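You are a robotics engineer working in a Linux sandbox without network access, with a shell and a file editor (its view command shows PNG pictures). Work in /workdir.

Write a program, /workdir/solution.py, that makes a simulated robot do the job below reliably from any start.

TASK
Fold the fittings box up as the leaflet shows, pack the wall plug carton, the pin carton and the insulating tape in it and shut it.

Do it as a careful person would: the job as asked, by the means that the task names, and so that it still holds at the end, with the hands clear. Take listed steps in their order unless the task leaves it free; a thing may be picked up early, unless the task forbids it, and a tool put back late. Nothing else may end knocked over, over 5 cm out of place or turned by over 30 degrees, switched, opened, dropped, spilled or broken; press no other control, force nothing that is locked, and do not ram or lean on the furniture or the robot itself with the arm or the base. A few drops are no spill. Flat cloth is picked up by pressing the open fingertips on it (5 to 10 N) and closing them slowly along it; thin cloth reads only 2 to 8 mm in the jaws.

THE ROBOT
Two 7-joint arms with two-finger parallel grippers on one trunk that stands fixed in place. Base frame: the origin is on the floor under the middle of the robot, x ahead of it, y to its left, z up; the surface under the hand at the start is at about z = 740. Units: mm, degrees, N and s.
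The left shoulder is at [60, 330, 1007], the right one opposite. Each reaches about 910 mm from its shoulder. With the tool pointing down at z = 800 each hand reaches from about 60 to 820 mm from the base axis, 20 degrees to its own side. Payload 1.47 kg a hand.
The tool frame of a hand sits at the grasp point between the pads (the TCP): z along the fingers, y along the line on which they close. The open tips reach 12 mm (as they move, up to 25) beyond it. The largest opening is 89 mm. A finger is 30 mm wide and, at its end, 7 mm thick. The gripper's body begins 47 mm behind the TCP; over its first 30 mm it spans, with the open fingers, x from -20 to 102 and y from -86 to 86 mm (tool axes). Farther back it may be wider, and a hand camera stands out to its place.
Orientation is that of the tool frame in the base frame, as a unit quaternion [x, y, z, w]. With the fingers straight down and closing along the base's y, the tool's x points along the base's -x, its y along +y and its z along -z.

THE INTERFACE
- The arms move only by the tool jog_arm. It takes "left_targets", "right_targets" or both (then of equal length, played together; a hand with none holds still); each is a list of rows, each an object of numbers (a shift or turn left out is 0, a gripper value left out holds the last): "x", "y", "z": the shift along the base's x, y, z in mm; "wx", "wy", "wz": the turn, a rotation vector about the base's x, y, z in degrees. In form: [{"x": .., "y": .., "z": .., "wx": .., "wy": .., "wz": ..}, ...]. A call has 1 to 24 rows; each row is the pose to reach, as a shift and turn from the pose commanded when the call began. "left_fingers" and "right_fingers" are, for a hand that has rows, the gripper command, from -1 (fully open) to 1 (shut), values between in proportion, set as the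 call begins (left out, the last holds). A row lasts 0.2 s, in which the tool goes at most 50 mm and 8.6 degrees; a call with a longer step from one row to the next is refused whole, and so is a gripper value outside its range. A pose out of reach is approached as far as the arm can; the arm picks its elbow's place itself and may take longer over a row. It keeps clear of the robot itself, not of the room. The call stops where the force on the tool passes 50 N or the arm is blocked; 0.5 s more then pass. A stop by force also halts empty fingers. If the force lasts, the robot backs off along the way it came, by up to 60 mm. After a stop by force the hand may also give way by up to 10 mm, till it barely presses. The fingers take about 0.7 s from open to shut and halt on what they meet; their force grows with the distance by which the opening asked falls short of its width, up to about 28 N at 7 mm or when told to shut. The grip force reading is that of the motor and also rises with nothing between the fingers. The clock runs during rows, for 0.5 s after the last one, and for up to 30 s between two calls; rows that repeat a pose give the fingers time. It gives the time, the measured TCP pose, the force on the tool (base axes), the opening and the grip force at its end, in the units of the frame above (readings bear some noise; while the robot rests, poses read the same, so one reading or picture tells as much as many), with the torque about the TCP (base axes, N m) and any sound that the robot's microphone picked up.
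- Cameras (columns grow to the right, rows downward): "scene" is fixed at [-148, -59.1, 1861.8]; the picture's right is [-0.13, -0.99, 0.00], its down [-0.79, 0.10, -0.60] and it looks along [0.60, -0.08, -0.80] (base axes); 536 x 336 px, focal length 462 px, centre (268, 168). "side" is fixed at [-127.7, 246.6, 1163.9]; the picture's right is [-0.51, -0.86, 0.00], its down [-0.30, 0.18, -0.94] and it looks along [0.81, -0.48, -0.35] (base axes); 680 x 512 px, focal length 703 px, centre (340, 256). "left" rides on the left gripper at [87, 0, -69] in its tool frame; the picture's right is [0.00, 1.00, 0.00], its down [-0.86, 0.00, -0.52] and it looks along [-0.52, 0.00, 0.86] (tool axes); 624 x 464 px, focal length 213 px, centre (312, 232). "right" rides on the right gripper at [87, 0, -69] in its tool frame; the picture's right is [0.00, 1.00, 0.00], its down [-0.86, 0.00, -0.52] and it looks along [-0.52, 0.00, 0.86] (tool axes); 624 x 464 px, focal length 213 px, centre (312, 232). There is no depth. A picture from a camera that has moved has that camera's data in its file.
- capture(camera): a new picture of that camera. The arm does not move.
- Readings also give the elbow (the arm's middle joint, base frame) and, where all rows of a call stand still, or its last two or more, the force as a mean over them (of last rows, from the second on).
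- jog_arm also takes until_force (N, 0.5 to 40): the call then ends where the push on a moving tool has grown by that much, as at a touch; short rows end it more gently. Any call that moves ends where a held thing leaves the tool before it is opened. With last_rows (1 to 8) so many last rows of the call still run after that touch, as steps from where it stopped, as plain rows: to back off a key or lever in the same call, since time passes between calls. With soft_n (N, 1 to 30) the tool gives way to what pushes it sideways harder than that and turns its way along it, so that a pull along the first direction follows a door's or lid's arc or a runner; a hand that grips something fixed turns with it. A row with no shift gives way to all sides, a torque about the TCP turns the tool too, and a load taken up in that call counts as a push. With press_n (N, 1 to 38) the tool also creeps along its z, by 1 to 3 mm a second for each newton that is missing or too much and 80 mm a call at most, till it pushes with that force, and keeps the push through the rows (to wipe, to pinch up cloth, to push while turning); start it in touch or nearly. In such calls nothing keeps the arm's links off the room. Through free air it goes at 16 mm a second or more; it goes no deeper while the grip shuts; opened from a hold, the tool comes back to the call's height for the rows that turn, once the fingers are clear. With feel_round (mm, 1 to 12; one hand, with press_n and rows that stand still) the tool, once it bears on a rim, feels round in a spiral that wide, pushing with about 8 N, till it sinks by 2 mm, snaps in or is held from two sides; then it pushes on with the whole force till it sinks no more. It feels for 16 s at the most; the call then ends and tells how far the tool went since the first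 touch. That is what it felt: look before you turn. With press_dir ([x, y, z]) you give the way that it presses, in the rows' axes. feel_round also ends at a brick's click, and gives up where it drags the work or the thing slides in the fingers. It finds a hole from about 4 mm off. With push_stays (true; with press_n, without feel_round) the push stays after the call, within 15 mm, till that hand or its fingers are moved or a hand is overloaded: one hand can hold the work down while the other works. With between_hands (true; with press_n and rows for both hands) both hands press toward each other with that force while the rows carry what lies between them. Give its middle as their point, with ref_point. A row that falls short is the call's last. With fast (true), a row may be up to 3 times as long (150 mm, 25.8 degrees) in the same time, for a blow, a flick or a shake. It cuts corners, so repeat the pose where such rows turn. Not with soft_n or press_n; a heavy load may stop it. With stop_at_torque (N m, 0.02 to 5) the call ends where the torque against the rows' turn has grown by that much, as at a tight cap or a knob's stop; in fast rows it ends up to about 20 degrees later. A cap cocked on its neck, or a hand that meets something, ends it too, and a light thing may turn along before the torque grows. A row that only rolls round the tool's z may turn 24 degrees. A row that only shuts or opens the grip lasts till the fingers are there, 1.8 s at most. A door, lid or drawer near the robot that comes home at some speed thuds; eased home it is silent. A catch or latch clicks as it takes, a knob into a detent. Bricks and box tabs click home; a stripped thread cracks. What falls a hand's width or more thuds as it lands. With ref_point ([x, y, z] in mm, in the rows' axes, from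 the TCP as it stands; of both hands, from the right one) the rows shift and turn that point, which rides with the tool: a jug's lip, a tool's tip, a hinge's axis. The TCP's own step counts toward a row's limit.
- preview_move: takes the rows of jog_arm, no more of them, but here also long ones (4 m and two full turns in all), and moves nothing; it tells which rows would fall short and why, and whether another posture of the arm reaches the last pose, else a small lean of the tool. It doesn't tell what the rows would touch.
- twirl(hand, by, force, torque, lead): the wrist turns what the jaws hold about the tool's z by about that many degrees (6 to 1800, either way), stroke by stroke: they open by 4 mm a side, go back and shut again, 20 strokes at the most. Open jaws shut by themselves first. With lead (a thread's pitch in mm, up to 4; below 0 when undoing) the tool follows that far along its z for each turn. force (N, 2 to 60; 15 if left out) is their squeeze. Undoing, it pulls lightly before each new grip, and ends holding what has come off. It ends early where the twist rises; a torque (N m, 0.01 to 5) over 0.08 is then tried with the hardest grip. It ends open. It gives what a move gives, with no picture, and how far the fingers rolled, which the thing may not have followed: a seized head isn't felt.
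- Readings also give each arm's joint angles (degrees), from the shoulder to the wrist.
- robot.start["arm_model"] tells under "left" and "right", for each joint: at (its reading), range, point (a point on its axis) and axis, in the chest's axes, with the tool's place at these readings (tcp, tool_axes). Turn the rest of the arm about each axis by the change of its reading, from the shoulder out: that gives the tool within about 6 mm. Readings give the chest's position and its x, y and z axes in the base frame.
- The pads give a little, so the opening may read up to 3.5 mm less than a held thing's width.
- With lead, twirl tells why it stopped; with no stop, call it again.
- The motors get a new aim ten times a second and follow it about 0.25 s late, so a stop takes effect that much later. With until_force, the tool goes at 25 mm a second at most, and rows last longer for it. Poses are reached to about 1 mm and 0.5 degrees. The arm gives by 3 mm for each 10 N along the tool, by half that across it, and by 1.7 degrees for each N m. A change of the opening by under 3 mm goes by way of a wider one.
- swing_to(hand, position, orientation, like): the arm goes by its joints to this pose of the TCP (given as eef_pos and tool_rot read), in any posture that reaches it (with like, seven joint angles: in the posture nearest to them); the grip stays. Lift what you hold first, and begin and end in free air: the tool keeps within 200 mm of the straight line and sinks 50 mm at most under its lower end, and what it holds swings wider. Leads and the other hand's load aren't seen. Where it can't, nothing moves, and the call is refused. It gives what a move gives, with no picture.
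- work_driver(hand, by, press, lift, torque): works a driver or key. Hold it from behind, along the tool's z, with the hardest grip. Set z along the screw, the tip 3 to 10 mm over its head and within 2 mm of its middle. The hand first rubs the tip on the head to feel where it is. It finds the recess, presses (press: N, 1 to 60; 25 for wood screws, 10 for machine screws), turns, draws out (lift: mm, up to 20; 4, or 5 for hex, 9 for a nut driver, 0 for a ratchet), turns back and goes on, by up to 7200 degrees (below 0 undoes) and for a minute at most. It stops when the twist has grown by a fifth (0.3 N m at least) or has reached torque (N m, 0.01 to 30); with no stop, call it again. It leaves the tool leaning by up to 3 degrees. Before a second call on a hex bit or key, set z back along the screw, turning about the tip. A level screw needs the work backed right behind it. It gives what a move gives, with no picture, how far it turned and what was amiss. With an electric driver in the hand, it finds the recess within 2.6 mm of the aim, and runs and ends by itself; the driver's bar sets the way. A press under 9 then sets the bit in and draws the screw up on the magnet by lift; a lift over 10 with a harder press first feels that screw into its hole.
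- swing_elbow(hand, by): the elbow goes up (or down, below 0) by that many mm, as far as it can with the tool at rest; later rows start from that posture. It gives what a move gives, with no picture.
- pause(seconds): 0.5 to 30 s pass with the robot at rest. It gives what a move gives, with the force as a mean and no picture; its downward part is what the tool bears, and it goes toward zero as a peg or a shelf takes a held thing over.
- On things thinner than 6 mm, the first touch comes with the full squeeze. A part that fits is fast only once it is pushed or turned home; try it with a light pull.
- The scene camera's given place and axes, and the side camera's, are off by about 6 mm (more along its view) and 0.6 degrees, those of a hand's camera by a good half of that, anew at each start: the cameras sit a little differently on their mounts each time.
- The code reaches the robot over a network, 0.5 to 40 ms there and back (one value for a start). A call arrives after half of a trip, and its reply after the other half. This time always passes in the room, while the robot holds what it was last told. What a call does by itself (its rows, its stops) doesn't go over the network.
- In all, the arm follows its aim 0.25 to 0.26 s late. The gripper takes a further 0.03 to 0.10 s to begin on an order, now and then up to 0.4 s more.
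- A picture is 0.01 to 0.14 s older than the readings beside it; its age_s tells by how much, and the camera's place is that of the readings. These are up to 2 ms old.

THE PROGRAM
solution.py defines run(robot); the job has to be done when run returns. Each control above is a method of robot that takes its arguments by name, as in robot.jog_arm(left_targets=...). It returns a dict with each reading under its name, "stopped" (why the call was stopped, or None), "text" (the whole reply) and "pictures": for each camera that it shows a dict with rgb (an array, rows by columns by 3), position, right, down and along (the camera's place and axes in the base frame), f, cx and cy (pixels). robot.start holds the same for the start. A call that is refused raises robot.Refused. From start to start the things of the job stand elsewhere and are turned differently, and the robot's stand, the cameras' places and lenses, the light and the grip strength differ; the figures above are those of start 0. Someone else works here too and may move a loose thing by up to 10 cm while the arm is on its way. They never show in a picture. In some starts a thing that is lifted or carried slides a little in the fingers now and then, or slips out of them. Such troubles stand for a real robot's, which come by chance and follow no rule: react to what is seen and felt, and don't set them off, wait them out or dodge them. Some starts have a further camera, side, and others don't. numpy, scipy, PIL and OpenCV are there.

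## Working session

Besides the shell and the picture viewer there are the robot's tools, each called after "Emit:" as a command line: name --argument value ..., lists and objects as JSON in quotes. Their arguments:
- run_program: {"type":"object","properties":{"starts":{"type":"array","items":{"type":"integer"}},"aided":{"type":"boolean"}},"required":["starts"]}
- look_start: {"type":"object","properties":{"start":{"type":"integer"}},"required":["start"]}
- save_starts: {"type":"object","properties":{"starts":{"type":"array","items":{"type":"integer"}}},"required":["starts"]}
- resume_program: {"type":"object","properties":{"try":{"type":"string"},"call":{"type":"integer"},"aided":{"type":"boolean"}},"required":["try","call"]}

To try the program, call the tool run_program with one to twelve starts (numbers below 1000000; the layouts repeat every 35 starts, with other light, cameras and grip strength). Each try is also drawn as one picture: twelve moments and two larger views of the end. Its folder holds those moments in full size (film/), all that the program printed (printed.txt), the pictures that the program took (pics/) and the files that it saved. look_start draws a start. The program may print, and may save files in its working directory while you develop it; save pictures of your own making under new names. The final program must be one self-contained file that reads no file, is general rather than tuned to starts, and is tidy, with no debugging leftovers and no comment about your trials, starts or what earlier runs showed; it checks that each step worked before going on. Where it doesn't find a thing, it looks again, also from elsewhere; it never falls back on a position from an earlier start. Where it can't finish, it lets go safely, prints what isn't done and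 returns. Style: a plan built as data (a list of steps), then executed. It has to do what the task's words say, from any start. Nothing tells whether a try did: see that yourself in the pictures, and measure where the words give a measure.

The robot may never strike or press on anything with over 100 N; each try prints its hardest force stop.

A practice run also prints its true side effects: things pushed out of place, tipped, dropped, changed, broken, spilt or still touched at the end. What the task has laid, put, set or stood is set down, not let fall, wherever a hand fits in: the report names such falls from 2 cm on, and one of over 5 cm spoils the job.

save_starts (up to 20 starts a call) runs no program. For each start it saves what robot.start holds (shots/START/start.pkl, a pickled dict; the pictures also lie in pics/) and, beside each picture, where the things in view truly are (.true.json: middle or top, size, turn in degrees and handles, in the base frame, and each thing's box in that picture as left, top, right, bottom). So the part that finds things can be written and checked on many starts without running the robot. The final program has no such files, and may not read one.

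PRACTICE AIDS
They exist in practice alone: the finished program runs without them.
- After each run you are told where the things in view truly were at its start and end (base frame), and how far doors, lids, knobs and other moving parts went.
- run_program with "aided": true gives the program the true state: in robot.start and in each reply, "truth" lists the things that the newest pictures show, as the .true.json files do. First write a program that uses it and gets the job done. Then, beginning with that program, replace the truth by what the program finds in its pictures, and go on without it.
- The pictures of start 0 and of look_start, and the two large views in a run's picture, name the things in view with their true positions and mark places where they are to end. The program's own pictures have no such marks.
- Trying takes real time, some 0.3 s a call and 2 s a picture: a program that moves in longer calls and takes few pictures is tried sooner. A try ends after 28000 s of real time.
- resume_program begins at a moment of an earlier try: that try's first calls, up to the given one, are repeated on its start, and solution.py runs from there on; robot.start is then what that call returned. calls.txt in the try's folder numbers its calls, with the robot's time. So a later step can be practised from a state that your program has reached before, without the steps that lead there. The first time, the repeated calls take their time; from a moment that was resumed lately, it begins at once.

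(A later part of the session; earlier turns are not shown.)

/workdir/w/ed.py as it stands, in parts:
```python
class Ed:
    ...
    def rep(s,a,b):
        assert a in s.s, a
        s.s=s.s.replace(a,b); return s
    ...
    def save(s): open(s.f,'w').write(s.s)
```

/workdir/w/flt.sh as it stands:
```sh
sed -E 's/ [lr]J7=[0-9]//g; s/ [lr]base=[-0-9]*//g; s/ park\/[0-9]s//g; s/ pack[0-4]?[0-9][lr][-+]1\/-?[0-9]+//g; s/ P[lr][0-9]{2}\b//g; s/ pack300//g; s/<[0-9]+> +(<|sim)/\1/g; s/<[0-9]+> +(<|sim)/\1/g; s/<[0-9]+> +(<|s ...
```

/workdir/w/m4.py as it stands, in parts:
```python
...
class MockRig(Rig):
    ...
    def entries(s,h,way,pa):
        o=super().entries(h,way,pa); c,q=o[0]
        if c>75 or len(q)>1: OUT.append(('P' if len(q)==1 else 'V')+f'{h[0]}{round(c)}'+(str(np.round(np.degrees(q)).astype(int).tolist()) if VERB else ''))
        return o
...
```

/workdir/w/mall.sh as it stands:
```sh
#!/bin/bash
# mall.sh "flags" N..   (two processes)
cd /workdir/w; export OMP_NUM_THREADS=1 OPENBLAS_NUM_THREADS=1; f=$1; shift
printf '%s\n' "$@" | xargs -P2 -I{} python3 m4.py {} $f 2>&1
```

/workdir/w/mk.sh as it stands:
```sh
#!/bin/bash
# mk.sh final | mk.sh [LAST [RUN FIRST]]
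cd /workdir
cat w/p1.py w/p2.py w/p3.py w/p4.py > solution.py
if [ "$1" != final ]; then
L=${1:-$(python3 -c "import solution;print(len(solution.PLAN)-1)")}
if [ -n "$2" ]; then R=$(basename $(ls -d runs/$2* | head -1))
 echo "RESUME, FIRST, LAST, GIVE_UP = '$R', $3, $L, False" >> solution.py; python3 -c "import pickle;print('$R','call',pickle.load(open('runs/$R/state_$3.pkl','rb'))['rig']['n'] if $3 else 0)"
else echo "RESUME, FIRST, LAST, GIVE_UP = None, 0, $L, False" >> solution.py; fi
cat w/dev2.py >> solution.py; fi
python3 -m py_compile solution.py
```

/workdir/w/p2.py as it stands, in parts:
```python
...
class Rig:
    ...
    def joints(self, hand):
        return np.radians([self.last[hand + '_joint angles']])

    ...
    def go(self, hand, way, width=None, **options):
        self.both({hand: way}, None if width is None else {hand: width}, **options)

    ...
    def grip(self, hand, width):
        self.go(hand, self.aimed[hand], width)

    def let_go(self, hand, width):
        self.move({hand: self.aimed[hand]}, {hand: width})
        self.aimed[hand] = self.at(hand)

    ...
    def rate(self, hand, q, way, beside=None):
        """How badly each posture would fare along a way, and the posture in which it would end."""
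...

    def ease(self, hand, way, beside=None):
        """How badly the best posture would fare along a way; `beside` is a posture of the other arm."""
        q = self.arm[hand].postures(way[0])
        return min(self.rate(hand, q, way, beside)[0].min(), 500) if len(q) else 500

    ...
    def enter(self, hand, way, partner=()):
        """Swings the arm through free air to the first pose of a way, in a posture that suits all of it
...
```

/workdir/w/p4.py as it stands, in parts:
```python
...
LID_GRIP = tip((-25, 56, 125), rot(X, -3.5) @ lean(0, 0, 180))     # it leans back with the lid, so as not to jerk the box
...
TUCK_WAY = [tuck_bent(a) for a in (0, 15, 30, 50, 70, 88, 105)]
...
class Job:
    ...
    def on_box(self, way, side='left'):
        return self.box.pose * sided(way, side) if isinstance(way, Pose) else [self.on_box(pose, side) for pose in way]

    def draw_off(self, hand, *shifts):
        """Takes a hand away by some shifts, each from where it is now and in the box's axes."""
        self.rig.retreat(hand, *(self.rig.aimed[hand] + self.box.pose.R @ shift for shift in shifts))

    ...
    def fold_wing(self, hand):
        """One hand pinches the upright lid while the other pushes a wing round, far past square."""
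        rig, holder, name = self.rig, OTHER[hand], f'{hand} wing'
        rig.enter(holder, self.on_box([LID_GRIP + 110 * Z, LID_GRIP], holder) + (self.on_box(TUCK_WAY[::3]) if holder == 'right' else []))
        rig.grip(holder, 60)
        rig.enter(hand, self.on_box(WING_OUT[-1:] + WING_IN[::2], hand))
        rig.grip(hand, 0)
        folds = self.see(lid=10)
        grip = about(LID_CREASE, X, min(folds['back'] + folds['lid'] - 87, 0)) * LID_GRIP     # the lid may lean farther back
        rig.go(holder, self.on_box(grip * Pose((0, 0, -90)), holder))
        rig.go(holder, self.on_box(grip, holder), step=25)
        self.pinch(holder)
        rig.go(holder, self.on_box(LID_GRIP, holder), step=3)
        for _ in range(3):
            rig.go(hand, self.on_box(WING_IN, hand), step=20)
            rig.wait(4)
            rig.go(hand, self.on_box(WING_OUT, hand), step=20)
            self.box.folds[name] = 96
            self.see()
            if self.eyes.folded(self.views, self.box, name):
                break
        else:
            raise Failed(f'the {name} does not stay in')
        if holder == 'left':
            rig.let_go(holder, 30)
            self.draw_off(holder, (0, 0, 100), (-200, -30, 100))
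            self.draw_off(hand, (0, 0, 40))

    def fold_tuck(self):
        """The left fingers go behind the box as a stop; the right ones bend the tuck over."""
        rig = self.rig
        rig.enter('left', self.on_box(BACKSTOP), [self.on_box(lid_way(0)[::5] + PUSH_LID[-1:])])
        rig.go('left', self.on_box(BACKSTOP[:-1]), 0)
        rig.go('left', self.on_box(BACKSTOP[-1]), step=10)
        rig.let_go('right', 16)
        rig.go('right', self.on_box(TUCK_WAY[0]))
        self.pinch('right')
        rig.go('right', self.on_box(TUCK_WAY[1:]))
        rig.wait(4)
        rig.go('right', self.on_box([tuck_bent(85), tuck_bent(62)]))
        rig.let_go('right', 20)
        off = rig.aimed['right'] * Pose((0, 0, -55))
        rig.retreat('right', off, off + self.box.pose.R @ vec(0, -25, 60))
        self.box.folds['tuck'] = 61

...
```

```bash
cd /workdir/w; cat ed.py; cp p4.py p4_081.py; cp p2.py p2_081.py; python3 - <<'EOF'
from ed import Ed
e=Ed('p4.py')
e.rep("""        rig.enter(holder, self.on_box([LID_GRIP + 110 * Z, LID_GRIP], holder) + (self.on_box(TUCK_WAY[::3]) if holder == 'right' else []))
""","""        rig.enter(holder, self.on_box([LID_GRIP + 110 * Z, LID_GRIP], holder))
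""")
e.rep("""        rig.let_go('right', 16)
        rig.go('right', self.on_box(TUCK_WAY[0]))
""","""        rig.let_go('right', 16)
        if not rig.suits('right', self.on_box(TUCK_WAY)):
            rig.grip('right', 40)
            self.draw_off('right', (0, 0, 120))
            rig.enter('right', self.on_box([TUCK_WAY[0] + 80 * Z] + TUCK_WAY))
        rig.go('right', self.on_box(TUCK_WAY[0]))
""")
e.save()
e=Ed('p2.py')
e.rep("""    def ease(self, hand, way, beside=None):""","""    def suits(self, hand, way):
        \"\"\"Whether the arm would get through a way well from its present posture.\"\"\"
        return self.rate(hand, self.joints(hand), [self.aimed[hand]] + way)[0][0] < 50

    def ease(self, hand, way, beside=None):""")
e.save()
EOF
cat m4.py | head -150
```

```text
class Ed:
    def __init__(s,f): s.f='/workdir/w/'+f; s.s=open(s.f).read()
    def rep(s,a,b):
        assert a in s.s, a
        s.s=s.s.replace(a,b); return s
    def cut(s,a,b,new):
        i=s.s.index(a); j=s.s.index(b,i); s.s=s.s[:i]+new+s.s[j:]; return s
    def save(s): open(s.f,'w').write(s.s)
# kinematic mock of the whole job with perfect sight: m4.py N.. [-v] [-n new places] [-q skip folding]
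exec(open("/workdir/w/lay.py").read().split("if __na"+"me__")[0])
F=frames()
class MockJob(Job):
    def survey(s):
        T=Pose(*F[s.n][:2]); s.M.T=T; t=truth(s.n); b=t['fittings box']; s.box=Box(flat(*b['centre'][:2],b['yaw'],TOP)); s.eyes.table=lambda *a:T; s.eyes.stand=lambda *a:F[s.n][2]; s.note_room(None); s.M.L=F[s.n][2]
        for k in THINGS: s.things[k]=flat(*t[k]['centre'][:2],t[k]['yaw'],TOP)
        s.rig.rest('left')
        for hand in ('right','left'):
            for how in ((-65,310),(65,240)): s.rig.enter(hand,[s.lookout(hand,s.box.pose(0,40,0),*how)])
            s.rig.rest(hand)
        s.eyes.view=lambda *a:type('V',(),{'shift_of':lambda *a:0,'support':lambda *a:1})(); s.eyes.fullest=lambda v,b,g:(0,Box(b.pose,b.folds|({} if b.folds['lid'] else {'back':76}))); s.eyes.folded=lambda *a:True
        s.eyes.thing=lambda v,th,z,w:s.things[[k for k in THINGS if THINGS[k] is th][0]]
    def choose_places(s):
        f=f'/workdir/w/cache/{s.n}.pkl'
        if '-n' in sys.argv or not os.path.exists(f):
            super().choose_places(); s.costs=[round(sum(s.rig.ease(h,[P*p for p in w]) for h,w in W)) for P,W in ((s.folding,FOLDING),(s.closing,CLOSING))]+[round(s.rig.ease('right',s.edge_way(s.edge*flat(0,OVERHANG,0),s.edge)))]
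            pickle.dump([(p.p,p.R) for p in (s.earing,s.folding,s.closing,s.edge)]+[s.costs],open(f,'wb'))
        *P,s.costs=pickle.load(open(f,'rb')); s.earing,s.folding,s.closing,s.edge=[Pose(*p) for p in P]
    def parking(s,*a):
        t=time.time(); r=super().parking(*a); OUT.append(f'park/{time.time()-t:.0f}s'); return r
    def packing(s,*a):
        r=super().packing(*a)
        if a[-1]==300: OUT.append(f'pack{r[0]:.0f}'+(f'{r[1][0].hand[0]}{r[1][1]:+d}/{r[1][2]:.0f}' if r[1] else ''))
        return r
    def see(s,hands=HANDS,**k):
        if s.step=='slide_to_edge':
            s.k=getattr(s,'k',0)+1
            if s.k>1: s.box.pose=s.edge*flat(0,18,0)
        s.views=[s.eyes.view()]*2; s.settle(s.box.pose); return s.box.folds
    def holds_card(s,*a): return True
    def bring(s,c,route):
        m=min(s.table.inv()(p.p)[:2].min() for p in route)
        if m<22: OUT.append(f'edge{m:.0f}')
        return super().bring(c,route)
    def take(s,c,route):
        s.a=s.things[c.name]; s.rig.hold=c.width; return super().take(c,route)
    def set_down(s,c,place,play):
        r=super().set_down(c,place,play); width=s.rig.hold; s.rig.hold=None; name=c.name
        tilt=math.degrees(math.acos(-c.grasp.R[2,2])); s.moves.append((name,s.things[name]))
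        if play>10 or VERB: OUT.append(f"[{name[:3]} {c.hand[0]}{round(tilt)} w{width} "+'>'.join('%d,%d'%tuple(s.table.inv()(p.p)[:2].round()) for p in (s.a,s.things[name]))+']')
        return r
class MockRig(Rig):
    hold=None
    def width(s,h): return max(s.hold or 0,super().width(h))
    def call(s,c,**a): s.clicks+=1; return super().call(c,**a)
    def entries(s,h,way,pa):
        o=super().entries(h,way,pa); c,q=o[0]
        if c>75 or len(q)>1: OUT.append(('P' if len(q)==1 else 'V')+f'{h[0]}{round(c)}'+(str(np.round(np.degrees(q)).astype(int).tolist()) if VERB else ''))
        return o
def report(s,i):
    lim={'upper':75,'arms':10,'leaf':12,'wall':20,'tab':5,'base':8,'reach':8,'dq':-45,'swingz':20}
    bad=' '.join(f'{k}={round(v)}' for k,v in s.worst.items() if v<lim.get(k,lim.get(k[1:],5))); s.reset()
    if bad or OUT or VERB: LINE.append(f'<{i}> '+' '.join(OUT+[bad])+(' '+' '.join(str(np.round(np.degrees(s.q[h])).astype(int)) for h in HANDS)+'\n' if VERB else ''))
    OUT.clear()
VERB='-v' in sys.argv; Rig0=Rig; Rig=MockRig; OUT=[]; os.makedirs('/workdir/w/cache',exist_ok=True)
if __name__=='__main__':
  for n in [int(a) for a in sys.argv[1:] if a[0]!='-']:
    M=Mock(n); j=MockJob(M); j.n=n; j.M=M; M.job=j; j.moves=[]; t0=time.time(); LINE=[]
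    for i,(title,f,*a) in enumerate(PLAN):
        j.step=f.__name__
        try: getattr(j,f.__name__)(*a)
        except Failed as e: OUT.append(f'FAILED {e}'); report(M,i); break
        if j.step=='choose_places': LINE.append(f'#{n} E {j.earing.p[0]:.0f},{j.earing.p[1]:.0f},{j.earing.yaw:.0f} W {j.folding.p[0]:.0f},{j.folding.p[1]:.0f},{j.folding.yaw:.0f} C {j.closing.p[0]:.0f},{j.closing.p[1]:.0f},{j.closing.yaw:.0f} e{j.table.inv()(j.edge.p)[0]:.0f} {j.costs}')
        report(M,i)
    print(*LINE,f'sim {M.t:.0f} cpu {time.time()-t0:.0f}',flush=True)
```

```bash
cd /workdir/w; python3 - <<'EOF'
s=open('m4.py').read()
if 'def suits' not in s:
    s=s.replace("    def entries(s,h,way,pa):\n        o=super().entries(h,way,pa); c,q=o[0]","    def suits(s,h,way):\n        OUT.append('T%d'%s.rate(h,s.joints(h),[s.aimed[h]]+way)[0][0]); return super().suits(h,way)\n    def entries(s,h,way,pa):\n        o=super().entries(h,way,pa); c,q=o[0]")
    open('m4.py','w').write(s)
EOF
./mk.sh final; time ./mall.sh "" 13 3 20 2 21 0 1 9 11 27 | sh flt.sh
```

```text
#3 E 535,25,-91 W 535,25,-91 C 550,-5,-87 e360 [54, 24, 161] <4> park/12s [ins l0 w52 167,145>105,125] <5> Pr164 <9> SWl36@0.9/dq216 <10> Pr125 <11> SWr35@0.4/dq301 <15> [wal l25 w70 109,294>185,205] <16> pack146r+1/24 park/11s [pin r25 w36 631,238>645,85] <18> SWl38@0.7/dq282 <19> SWr32@0.8/dq234 <20> T24 sim 416 cpu 62
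#13 E 362,205,-130 W 430,225,-62 C 388,205,-112 e300 [93, 64, 20] <2> park/13s [wal l0 w44 69,146>65,385] <4> park/19s [ins l25 w52 47,235>385,305] <9> Vl187 SWl25@0.8/dq171 <13> Pl101 <14> Vr67 <15> Vl121 <16> park/12s [pin l55 w60 609,335>485,265] pack54l-1/43 lreach=5 <18> Vr64 <19> Vr88 SWr37@1.0/dq226 <20> T263 Vr75 SWr25@0.8/dq314 <21> upper=73 sim 456 cpu 78
#2 E 535,25,-91 W 535,25,-91 C 550,-5,-87 e280 [49, 24, 161] <4> [ins l25 w52 69,195>45,225] <5> Pr165 <9> SWl36@0.9/dq216 <10> Pr119 <15> [wal l42 w70 133,312>125,105] <16> park/11s [pin r25 w36 585,317>605,205] <18> SWl35@0.7/dq284 <19> SWr32@0.8/dq234 <20> T24 sim 416 cpu 57
#20 E 535,25,-91 W 535,25,-91 C 550,-20,-87 e220 [53, 18, 165] <2> [wal l55 w44 133,292>485,185] park/75s [ins l25 w52 52,183>65,245] <5> Pr168 <9> SWl36@0.9/dq216 <10> Pr103 <18> SWl35@0.7/dq276 <19> SWr31@0.8/dq233 <20> T15 sim 405 cpu 109
#21 E 535,25,-91 W 535,25,-91 C 535,-5,-87 e300 [53, 25, 163] <2> [ins l25 w52 126,159>45,225] <5> Pr166 <9> SWl36@0.9/dq216 <10> Pr115 <15> pack95l-1/-41 [wal l25 w70 111,267>125,125] <16> park/21s [pin r25 w60 608,254>565,205] <18> SWl32@0.7/dq277 <19> SWr32@0.9/dq235 <20> T23 sim 424 cpu 64
#0 E 457,-110,-74 W 457,-110,-74 C 442,-95,-74 e440 [14, 24, 9] <2> [pin r55 w60 606,245>265,285] <4> [wal l0 w44 96,297>65,385] park/11s [ins l0 w52 149,203>45,465] <18> SWl36@0.7/dq277 <19> SWr29@0.9/dq232 <20> T4 sim 422 cpu 59
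#1 E 473,-78,-74 W 473,-78,-74 C 488,-78,-74 e360 [21, 12, 10] <4> park/14s [ins l0 w52 115,277>85,345] park/12s [wal l0 w44 96,162>185,285] <9> Pl104 <15> edge16 <16> [pin r66 w36 581,254>505,105] edge22 edge22 <17> edge16 <18> SWl35@0.8/dq270 <19> SWr29@0.8/dq226 <20> T0 sim 417 cpu 68
#9 E 472,-95,-70 W 472,-95,-70 C 472,-65,-70 e320 [18, 16, 10] <13> SWl24@0.2/dq88 <16> park/11s [pin r55 w60 624,195>525,85] <17> edge-0 <19> SWr28@0.8/dq225 <20> T0 sim 391 cpu 42
#27 E 472,-95,-74 W 472,-95,-74 C 472,-80,-74 e320 [20, 21, 12] <4> park/10s [wal l0 w44 119,269>205,305] <16> park/10s [pin r66 w36 582,308>505,125] edge21 edge21 <18> SWl35@0.7/dq281 <19> SWr29@0.8/dq227 <20> T0 sim 404 cpu 53
#11 E 458,-109,-74 W 458,-109,-74 C 458,-109,-74 e280 [15, 14, 11] <4> park/12s [wal l0 w44 122,329>185,325] park/12s [ins l0 w52 92,228>65,385] <15> edge16 <16> park/10s [pin r66 w36 631,254>525,145] <17> edge16 <18> SWl36@0.7/dq280 <19> SWr29@0.8/dq227 <20> T0 <21> SWr20@0.7/dq126 sim 419 cpu 69
real	5m37.988s
user	10m26.225s
sys	0m8.732s
```

```bash
cd /workdir; w/mk.sh
```

```text
(no output)
```

Emit:
run_program --starts '[3093,3128,3163,3198]' --aided true

```text
start 3093: the program ran to its end; ended at 625 s after 349 calls; force stops 0; side effects: none; picture: runs/082_start3093/film.png
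truly, at the start (base frame, mm): fittings box middle [556.0, 262.0, 741.0], turned 5.0 degrees; wall plug carton middle [333.0, 290.0, 750.0], turned 35.0 degrees; fittings box inside top [556.0, 266.0, 742.0], turned 5.0 degrees; pin carton middle [873.0, 481.0, 748.0], turned -61.0 degrees; insulating tape middle [311.0, 379.0, 748.0], turned 33.0 degrees; fittings box left front ear middle [464.0, 181.0, 741.0], turned to -0.0 degrees (shut 90.0, open 0.0); fittings box front wall middle [563.0, 188.0, 741.0], turned to -0.0 degrees (shut 90.0, open 0.0); fittings box left outer wall middle [450.0, 253.0, 741.0], turned to -0.0 degrees (shut 90.0, open 0.0); fittings box left wall top middle [421.0, 250.0, 741.0], turned to -0.0 degrees (shut 90.0, open 0.0); box leaflet middle [608.0, 608.0, 873.0], turned -1.0 degrees; fittings box left lid wing middle [452.0, 402.0, 741.0], turned to 0.0 degrees (shut 90.0, open 0.0); fittings box left inner wall middle [394.0, 248.0, 741.0], turned to -0.0 degrees (shut 90.0, open 0.0); fittings box tuck flap middle [537.0, 479.0, 741.0], turned to -0.0 degrees (shut 90.0, open 0.0); fittings box lid middle [543.0, 409.0, 741.0], turned to -0.0 degrees (shut 90.0, open 0.0); fittings box left back ear middle [451.0, 326.0, 741.0], turned to 0.0 degrees (shut 90.0, open 0.0); fittings box right front ear middle [661.0, 198.0, 741.0], turned to -0.0 degrees (shut 90.0, open 0.0)
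truly, at the end (base frame, mm): fittings box middle [391.0, 204.0, 741.0], turned -111.0 degrees; wall plug carton middle [406.0, 231.0, 751.0], turned -22.0 degrees; fittings box inside top [395.0, 203.0, 742.0], turned -111.0 degrees; pin carton middle [384.0, 176.0, 750.0], turned -21.0 degrees; insulating tape middle [408.0, 222.0, 768.0], turned 5.0 degrees; fittings box left wall top middle [419.0, 278.0, 793.0], turned to 95.7 degrees (shut 90.0, open 0.0); fittings box left front ear middle [392.0, 288.0, 767.0], turned to 89.4 degrees (shut 90.0, open 0.0); fittings box left lid wing middle [415.0, 270.0, 772.0], turned to 97.5 degrees (shut 90.0, open 0.0); fittings box left outer wall middle [420.0, 280.0, 767.0], turned to 89.5 degrees (shut 90.0, open 0.0); fittings box left inner wall middle [418.0, 275.0, 767.0], turned to 83.5 degrees (shut 90.0, open 0.0); fittings box left back ear middle [444.0, 268.0, 765.0], turned to 89.4 degrees (shut 90.0, open 0.0); fittings box lid middle [391.0, 204.0, 791.0], turned to 91.0 degrees (shut 90.0, open 0.0); fittings box front wall middle [344.0, 222.0, 767.0], turned to 86.4 degrees (shut 90.0, open 0.0); fittings box tuck flap middle [347.0, 221.0, 766.0], turned to 88.5 degrees (shut 90.0, open 0.0); fittings box back wall middle [435.0, 187.0, 767.0], turned to 91.5 degrees (shut 90.0, open 0.0); box leaflet middle [608.0, 608.0, 873.0], turned -1.0 degrees
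truly, parts that move: fittings box left front ear turns from 90 (shut) to 0 (open) degrees: -0 at the start, -0 to 164.4 on the way, 89.4 at the end; fittings box front wall turns from 90 (shut) to 0 (open) degrees: -0 at the start, -1.5 to 89.7 on the way, 86.4 at the end; fittings box left outer wall turns from 90 (shut) to 0 (open) degrees: -0 at the start, -0 to 90.7 on the way, 89.5 at the end; fittings box left wall top turns from 90 (shut) to 0 (open) degrees: -0 at the start, -0.1 to 102.6 on the way, 95.7 at the end; fittings box left lid wing turns from 90 (shut) to 0 (open) degrees: 0 at the start, -0.7 to 168.7 on the way, 97.5 at the end; fittings box left inner wall turns from 90 (shut) to 0 (open) degrees: -0 at the start, -0 to 107.1 on the way, 83.5 at the end; fittings box tuck flap turns from 90 (shut) to 0 (open) degrees: -0 at the start, -0 to 119.1 on the way, 88.5 at the end; fittings box lid turns from 90 (shut) to 0 (open) degrees: -0 at the start, -7.5 to 91 on the way, 91 at the end
END BW=92 FW=86 LLG=98 L=91 RLG=94? TF=88 | [-1  0  1] -0 tilt 0

start 3128: the program ran to its end; ended at 662 s after 355 calls; force stops 0; side effects: none; picture: runs/082_start3128/film.png
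truly, at the start (base frame, mm): fittings box middle [556.0, 262.0, 741.0], turned 5.0 degrees; wall plug carton middle [333.0, 290.0, 750.0], turned 35.0 degrees; fittings box inside top [556.0, 266.0, 742.0], turned 5.0 degrees; pin carton middle [873.0, 481.0, 748.0], turned -61.0 degrees; insulating tape middle [311.0, 379.0, 748.0], turned 33.0 degrees; fittings box left front ear middle [464.0, 181.0, 741.0], turned to -0.0 degrees (shut 90.0, open 0.0); fittings box front wall middle [563.0, 188.0, 741.0], turned to -0.0 degrees (shut 90.0, open 0.0); fittings box left outer wall middle [450.0, 253.0, 741.0], turned to -0.0 degrees (shut 90.0, open 0.0); fittings box left wall top middle [421.0, 250.0, 741.0], turned to -0.0 degrees (shut 90.0, open 0.0); fittings box left lid wing middle [452.0, 402.0, 741.0], turned to 0.0 degrees (shut 90.0, open 0.0); fittings box left inner wall middle [394.0, 248.0, 741.0], turned to -0.0 degrees (shut 90.0, open 0.0); box leaflet middle [608.0, 608.0, 873.0], turned -1.0 degrees; fittings box tuck flap middle [537.0, 479.0, 741.0], turned to -0.0 degrees (shut 90.0, open 0.0); fittings box left back ear middle [451.0, 326.0, 741.0], turned to 0.0 degrees (shut 90.0, open 0.0); fittings box lid middle [543.0, 409.0, 741.0], turned to -0.0 degrees (shut 90.0, open 0.0); fittings box right front ear middle [661.0, 198.0, 741.0], turned to -0.0 degrees (shut 90.0, open 0.0)
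truly, at the end (base frame, mm): fittings box middle [393.0, 203.0, 741.0], turned -109.0 degrees; wall plug carton middle [406.0, 229.0, 751.0], turned 159.0 degrees; fittings box inside top [397.0, 201.0, 742.0], turned -109.0 degrees; pin carton middle [388.0, 173.0, 750.0], turned -20.0 degrees; insulating tape middle [410.0, 222.0, 768.0], turned 54.0 degrees; fittings box left wall top middle [419.0, 277.0, 793.0], turned to 95.6 degrees (shut 90.0, open 0.0); fittings box left front ear middle [392.0, 286.0, 766.0], turned to 89.4 degrees (shut 90.0, open 0.0); fittings box left lid wing middle [416.0, 270.0, 772.0], turned to 94.8 degrees (shut 90.0, open 0.0); fittings box left outer wall middle [420.0, 279.0, 767.0], turned to 89.5 degrees (shut 90.0, open 0.0); fittings box left inner wall middle [418.0, 274.0, 767.0], turned to 83.5 degrees (shut 90.0, open 0.0); fittings box left back ear middle [445.0, 268.0, 765.0], turned to 89.4 degrees (shut 90.0, open 0.0); fittings box lid middle [393.0, 203.0, 791.0], turned to 91.0 degrees (shut 90.0, open 0.0); fittings box front wall middle [346.0, 219.0, 767.0], turned to 87.0 degrees (shut 90.0, open 0.0); fittings box tuck flap middle [349.0, 218.0, 766.0], turned to 88.5 degrees (shut 90.0, open 0.0); fittings box back wall middle [438.0, 187.0, 767.0], turned to 91.5 degrees (shut 90.0, open 0.0); box leaflet middle [608.0, 608.0, 873.0], turned -1.0 degrees
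truly, parts that move: fittings box left front ear turns from 90 (shut) to 0 (open) degrees: -0 at the start, -0 to 163.5 on the way, 89.4 at the end; fittings box front wall turns from 90 (shut) to 0 (open) degrees: -0 at the start, -1.1 to 90 on the way, 87 at the end; fittings box left outer wall turns from 90 (shut) to 0 (open) degrees: -0 at the start, -0 to 90.6 on the way, 89.5 at the end; fittings box left wall top turns from 90 (shut) to 0 (open) degrees: -0 at the start, -0.1 to 103.1 on the way, 95.6 at the end; fittings box left lid wing turns from 90 (shut) to 0 (open) degrees: 0 at the start, -1.1 to 164.2 on the way, 94.8 at the end; fittings box left inner wall turns from 90 (shut) to 0 (open) degrees: -0 at the start, -0.1 to 107 on the way, 83.5 at the end; fittings box tuck flap turns from 90 (shut) to 0 (open) degrees: -0 at the start, -0 to 116 on the way, 88.5 at the end; fittings box left back ear turns from 90 (shut) to 0 (open) degrees: 0 at the start, 0 to 163.1 on the way, 89.4 at the end
END BW=92 FW=87 LLG=95 L=91 RLG=98? TF=88 | [-1 -1  1] 1 tilt 0

start 3163: the program ran to its end; ended at 722 s after 380 calls; force stops 0; side effects: none; picture: runs/082_start3163/film.png
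truly, at the start (base frame, mm): fittings box middle [556.0, 262.0, 741.0], turned 5.0 degrees; wall plug carton middle [333.0, 290.0, 750.0], turned 35.0 degrees; fittings box inside top [556.0, 266.0, 742.0], turned 5.0 degrees; pin carton middle [873.0, 481.0, 748.0], turned -61.0 degrees; insulating tape middle [311.0, 380.0, 748.0], turned 34.0 degrees; fittings box left front ear middle [464.0, 181.0, 741.0], turned to -0.0 degrees (shut 90.0, open 0.0); fittings box front wall middle [563.0, 188.0, 741.0], turned to -0.0 degrees (shut 90.0, open 0.0); fittings box left lid wing middle [452.0, 403.0, 741.0], turned to 0.0 degrees (shut 90.0, open 0.0); fittings box left outer wall middle [449.0, 253.0, 741.0], turned to -0.0 degrees (shut 90.0, open 0.0); fittings box left wall top middle [421.0, 250.0, 741.0], turned to -0.0 degrees (shut 90.0, open 0.0); fittings box left inner wall middle [394.0, 248.0, 741.0], turned to -0.0 degrees (shut 90.0, open 0.0); fittings box left back ear middle [451.0, 326.0, 741.0], turned to 0.0 degrees (shut 90.0, open 0.0); fittings box tuck flap middle [537.0, 479.0, 741.0], turned to -0.0 degrees (shut 90.0, open 0.0); fittings box lid middle [543.0, 409.0, 741.0], turned to -0.0 degrees (shut 90.0, open 0.0); box leaflet middle [608.0, 608.0, 873.0], turned -1.0 degrees; fittings box right front ear middle [661.0, 198.0, 741.0], turned to -0.0 degrees (shut 90.0, open 0.0)
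truly, at the end (base frame, mm): fittings box middle [391.0, 202.0, 741.0], turned -111.0 degrees; wall plug carton middle [407.0, 228.0, 751.0], turned 158.0 degrees; fittings box inside top [395.0, 201.0, 742.0], turned -111.0 degrees; pin carton middle [386.0, 173.0, 750.0], turned -22.0 degrees; insulating tape middle [410.0, 220.0, 768.0], turned 16.0 degrees; fittings box left wall top middle [420.0, 276.0, 793.0], turned to 95.5 degrees (shut 90.0, open 0.0); fittings box left front ear middle [392.0, 286.0, 767.0], turned to 89.4 degrees (shut 90.0, open 0.0); fittings box left lid wing middle [416.0, 268.0, 772.0], turned to 96.3 degrees (shut 90.0, open 0.0); fittings box left outer wall middle [421.0, 278.0, 767.0], turned to 89.5 degrees (shut 90.0, open 0.0); fittings box left inner wall middle [419.0, 273.0, 767.0], turned to 83.6 degrees (shut 90.0, open 0.0); fittings box left back ear middle [445.0, 266.0, 765.0], turned to 89.4 degrees (shut 90.0, open 0.0); fittings box lid middle [391.0, 202.0, 791.0], turned to 91.0 degrees (shut 90.0, open 0.0); fittings box front wall middle [345.0, 220.0, 767.0], turned to 86.2 degrees (shut 90.0, open 0.0); fittings box tuck flap middle [348.0, 219.0, 766.0], turned to 88.5 degrees (shut 90.0, open 0.0); fittings box back wall middle [436.0, 185.0, 767.0], turned to 91.5 degrees (shut 90.0, open 0.0); box leaflet middle [608.0, 608.0, 873.0], turned -1.0 degrees
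truly, parts that move: fittings box left front ear turns from 90 (shut) to 0 (open) degrees: -0 at the start, -0 to 164.1 on the way, 89.4 at the end; fittings box front wall turns from 90 (shut) to 0 (open) degrees: -0 at the start, -1.2 to 89.7 on the way, 86.2 at the end; fittings box left lid wing turns from 90 (shut) to 0 (open) degrees: 0 at the start, -0.9 to 166.5 on the way, 96.3 at the end; fittings box left outer wall turns from 90 (shut) to 0 (open) degrees: -0 at the start, -0.1 to 90.8 on the way, 89.5 at the end; fittings box left wall top turns from 90 (shut) to 0 (open) degrees: -0 at the start, -0 to 102.5 on the way, 95.5 at the end; fittings box left inner wall turns from 90 (shut) to 0 (open) degrees: -0 at the start, -0 to 107.2 on the way, 83.6 at the end; fittings box left back ear turns from 90 (shut) to 0 (open) degrees: 0 at the start, 0 to 157.7 on the way, 89.4 at the end; fittings box tuck flap turns from 90 (shut) to 0 (open) degrees: -0 at the start, -0.1 to 113.5 on the way, 88.5 at the end
END BW=92 FW=86 LLG=96 L=91 RLG=95? TF=88 | [ 0 -1  1] -0 tilt 0

start 3198: the program ran to its end; ended at 673 s after 369 calls; force stops 0; side effects: none; picture: runs/082_start3198/film.png
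truly, at the start (base frame, mm): fittings box middle [556.0, 262.0, 741.0], turned 5.0 degrees; wall plug carton middle [333.0, 290.0, 750.0], turned 35.0 degrees; fittings box inside top [556.0, 266.0, 742.0], turned 5.0 degrees; pin carton middle [873.0, 481.0, 748.0], turned -61.0 degrees; insulating tape middle [311.0, 380.0, 748.0], turned 34.0 degrees; fittings box left lid wing middle [452.0, 403.0, 741.0], turned to 0.0 degrees (shut 90.0, open 0.0); box leaflet middle [608.0, 608.0, 873.0], turned -1.0 degrees; fittings box tuck flap middle [537.0, 479.0, 741.0], turned to -0.0 degrees (shut 90.0, open 0.0); fittings box left front ear middle [464.0, 181.0, 741.0], turned to -0.0 degrees (shut 90.0, open 0.0); fittings box front wall middle [563.0, 188.0, 741.0], turned to -0.0 degrees (shut 90.0, open 0.0); fittings box lid middle [543.0, 409.0, 741.0], turned to -0.0 degrees (shut 90.0, open 0.0); fittings box left back ear middle [451.0, 326.0, 741.0], turned to 0.0 degrees (shut 90.0, open 0.0); fittings box left outer wall middle [449.0, 253.0, 741.0], turned to -0.0 degrees (shut 90.0, open 0.0); fittings box left wall top middle [421.0, 250.0, 741.0], turned to -0.0 degrees (shut 90.0, open 0.0); fittings box left inner wall middle [394.0, 248.0, 741.0], turned to -0.0 degrees (shut 90.0, open 0.0); fittings box back wall middle [550.0, 336.0, 741.0], turned to -0.0 degrees (shut 90.0, open 0.0)
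truly, at the end (base frame, mm): fittings box middle [393.0, 202.0, 741.0], turned -113.0 degrees; wall plug carton middle [408.0, 229.0, 751.0], turned 159.0 degrees; fittings box inside top [397.0, 201.0, 742.0], turned -113.0 degrees; pin carton middle [385.0, 172.0, 750.0], turned -23.0 degrees; insulating tape middle [409.0, 219.0, 768.0], turned 45.0 degrees; fittings box left wall top middle [424.0, 275.0, 793.0], turned to 95.4 degrees (shut 90.0, open 0.0); fittings box left front ear middle [397.0, 286.0, 767.0], turned to 89.4 degrees (shut 90.0, open 0.0); fittings box left lid wing middle [421.0, 268.0, 772.0], turned to 94.7 degrees (shut 90.0, open 0.0); fittings box left outer wall middle [425.0, 277.0, 767.0], turned to 89.5 degrees (shut 90.0, open 0.0); fittings box left inner wall middle [423.0, 272.0, 767.0], turned to 83.8 degrees (shut 90.0, open 0.0); fittings box left back ear middle [449.0, 264.0, 765.0], turned to 89.4 degrees (shut 90.0, open 0.0); fittings box lid middle [393.0, 203.0, 791.0], turned to 91.0 degrees (shut 90.0, open 0.0); fittings box front wall middle [347.0, 222.0, 767.0], turned to 86.5 degrees (shut 90.0, open 0.0); fittings box tuck flap middle [350.0, 221.0, 766.0], turned to 88.5 degrees (shut 90.0, open 0.0); fittings box back wall middle [437.0, 183.0, 767.0], turned to 91.5 degrees (shut 90.0, open 0.0); box leaflet middle [608.0, 608.0, 873.0], turned -1.0 degrees
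truly, parts that move: fittings box left lid wing turns from 90 (shut) to 0 (open) degrees: 0 at the start, -0.8 to 163.5 on the way, 94.7 at the end; fittings box tuck flap turns from 90 (shut) to 0 (open) degrees: -0 at the start, -0.3 to 115.8 on the way, 88.5 at the end; fittings box left front ear turns from 90 (shut) to 0 (open) degrees: -0 at the start, -0 to 164.1 on the way, 89.4 at the end; fittings box front wall turns from 90 (shut) to 0 (open) degrees: -0 at the start, -0.8 to 89.9 on the way, 86.5 at the end; fittings box lid turns from 90 (shut) to 0 (open) degrees: -0 at the start, -10.8 to 91 on the way, 91 at the end; fittings box left back ear turns from 90 (shut) to 0 (open) degrees: 0 at the start, 0 to 162.4 on the way, 89.4 at the end; fittings box left outer wall turns from 90 (shut) to 0 (open) degrees: -0 at the start, -0.1 to 90.5 on the way, 89.5 at the end; fittings box left wall top turns from 90 (shut) to 0 (open) degrees: -0 at the start, -0 to 103.2 on the way, 95.4 at the end
END BW=92 FW=86 LLG=95 L=91 RLG=96? TF=88 | [0 1 1] 0 tilt 0
```

```bash
cd /workdir; python3 w/an.py 082; cat w/an.py; for r in 3198 3093; do echo == $r; grep -n " L=-" runs/082_start$r/full.txt | head -5 | cut -c1-250; done
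```

```text
082_start3093: <9> Pl188 | 2016
082_start3128: <9> Pl184 | 2159
082_start3163: <2> look_for [28] wall plug carton True wall [-1.5 1.3] 0 z9 t0 | <2> take [28] left tilt 42 180 [ 67. 154.] False 0.0 wall [-1.5 1.3] 0 z9 t0 | <9> Pl190 | 2086
082_start3198: <4> [56] stleft-tool 0.0 0.0 | <4> look_for [63] insulating tape True insu [0.2 1.3] 0 z8 t0 | <9> Pl191 | <11> [166] sleft-tool 2.0 20.8 | 2070
# anomalies in run logs: an.py RUN
import sys,glob,re
for d in sorted(sum((glob.glob(f'/workdir/runs/{r}*') for r in sys.argv[1:]),[])):
    step=''; out=[]
    for l in open(d+'/log.txt'):
        l=re.sub(r'\s+',' ',l.strip())
        if l.startswith('=='): step=l.split()[1]; continue
        m=re.match(r'see \[(\d+)\] found (\S+) moved \[ ?(\S+) (\S+?) ?\] (\S+)(.*)',l)
        if m:
            n,f,x,y,a,rest=m.groups(); e=re.search(r'\| \[ ?(\S+) (\S+) \S+\] (\S+)',rest); err=e and (max(abs(float(e[1])),abs(float(e[2])))>4 or abs(float(e[3]))>2)
            if float(f)<.55 or err or step not in('3','10') and (max(abs(float(x)),abs(float(y)))>7.5 or abs(float(a))>3): out.append(f'<{step}> see[{n}] f{f} mv {x},{y},{a}'+(f' ERR {e[1]},{e[2]},{e[3]}' if err else ''))
            if step=='6':
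                b=re.search(r'bw (\d+)',rest)
                if not 69<int(b[1])<80: out.append(f'<6> bw {b[1]}')
        elif l.startswith('folded'):
            w=l.split()
            if 'False' in l or float(w[-3])-float(w[-2])<1.5: out.append(f'<{step}> '+l)
        elif l.startswith(('take','set_down')):
            e=re.search(r'(True|False).*\[ ?(\S+) (\S+?) ?\] (\S+) z(\d+) t(\d+)',l)
            if 'False' in l or e and (max(abs(float(e[2])),abs(float(e[3])))>4.5 or abs(float(e[4]))>5 or int(e[6])>3): out.append(f'<{step}> '+l)
        elif l.startswith('fullest'): out.append(l.split()[1])
        elif l.startswith('shift'):
            w=l.split()
            if max(abs(float(w[4])),abs(float(w[6])),abs(float(w[8])))>3 or int(w[10])>4: out.append(f'<{step}> '+l)
        elif 'left the tool' in l:
            if step!='3': out.append(f'<{step}> '+l[:7]+'left-tool '+' '.join(l.split()[-2:]))
        elif l.startswith('posture'):
            if int(l.split()[-1])>140: out.append(f'<{step}> P'+l.split()[1][0]+l.split()[-1])
        elif l.startswith(('offsets','W ','END')) or 'heard: click' in l: pass
        else: out.append(f'<{step}> '+l[:150])
    print(d.split('/')[-1]+':',' | '.join(out))
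== 3198
110:133 jog_arm 281 BW=90 FW=89 LBE=90 LFE=90 L=-11 | [ 2 -4  2] 1 tilt 1 l: [416. 294. 771.] F[1. 1. 4.] w2.0 [  99  -31 -100  148  -54   39 -111] r: [425. 158. 851.] F[-0.  0.  1.] w24.9 [ 93  46 -58  95  59  65  81]
111:134 jog_arm 282 BW=90 FW=89 LBE=90 LFE=90 L=-11 | [ 2 -5  2] 1 tilt 1 l: [415. 294. 771.] F[1. 0. 1.] w2.0 [  99  -32  -99  148  -54   40 -111] r: [425. 158. 851.] F[ 0. -0.  0.] w24.9 [ 93  46 -58  95  59  65  81]
112:135 jog_arm 284 BW=90 FW=89 LBE=90 LFE=90 L=-11 | [ 1 -6  2] 1 tilt 1 l: [415. 294. 771.] F[ 1.  1. -0.] w2.0 [  99  -32  -99  148  -54   40 -111] r: [442. -76. 941.] F[ 0. -0.  0.] w24.9 [116  18 -95 122  37  66  69]
113:136 swing_to 287 BW=90 FW=89 LBE=90 LFE=90 L=-10 | [ 1 -6  2] -0 tilt 1 l: [415. 294. 772.] F[ 0. -0.  0.] w2.0 [  99  -32  -99  148  -54   40 -111] r: [558.  23. 906.] F[-1. -1. -0.] w24.9 [ 23  34  -5  89  56  74 149]
114:137 jog_arm 288 BW=90 FW=89 LBE=90 LFE=90 L=-10 | [ 1 -6  2] -0 tilt 1 l: [415. 294. 772.] F[-0.  0.  0.] w2.0 [  99  -32  -99  148  -54   40 -111] r: [548.  41. 865.] F[ 0. -0. -1.] w0.0 [ 25  37  -4  92  58  69 146]
== 3093
95:115 jog_arm 236 BW=88 FW=90 LBE=90 LFE=90 L=-8 | [ 1 -4  1] -0 tilt 0 l: [395. 292. 772.] F[-0.  2.  6.] w2.0 [-88  44  87 151 -67  50 -98] r: [412. 155. 852.] F[-0. -0. -1.] w24.9 [ 94  44 -58  97  58  66  78]
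96:116 jog_arm 236 BW=88 FW=90 LBE=90 LFE=90 L=-8 | [ 1 -6  2] -0 tilt 1 l: [394. 292. 772.] F[-1. -1.  1.] w2.0 [-88  44  87 151 -66  50 -99] r: [413. 155. 852.] F[1. 0. 0.] w24.9 [ 94  44 -58  97  58  66  78]
97:117 jog_arm 239 BW=88 FW=90 LBE=90 LFE=90 L=-8 | [ 1 -6  2] -0 tilt 1 l: [394. 292. 772.] F[-1.  0.  3.] w2.0 [-88  44  87 151 -66  50 -99] r: [446. -74. 940.] F[0. 0. 1.] w24.9 [111  18 -90 120  36  67  66]
98:118 swing_to 242 BW=88 FW=90 LBE=90 LFE=90 L=-8 | [ 1 -6  2] -0 tilt 1 l: [394. 292. 772.] F[-2. -0.  1.] w2.0 [-88  44  87 151 -66  50 -99] r: [555.  32. 906.] F[-0. -0.  0.] w24.9 [ 24  37  -5  85  54  78 149]
99:119 jog_arm 243 BW=88 FW=90 LBE=90 LFE=90 L=-8 | [ 1 -6  2] -0 tilt 1 l: [394. 292. 772.] F[-0.  0.  2.] w2.0 [-88  44  87 151 -66  50 -99] r: [547.  50. 866.] F[ 0.  0. -0.] w0.0 [ 25  40  -4  87  56  73 146]
```

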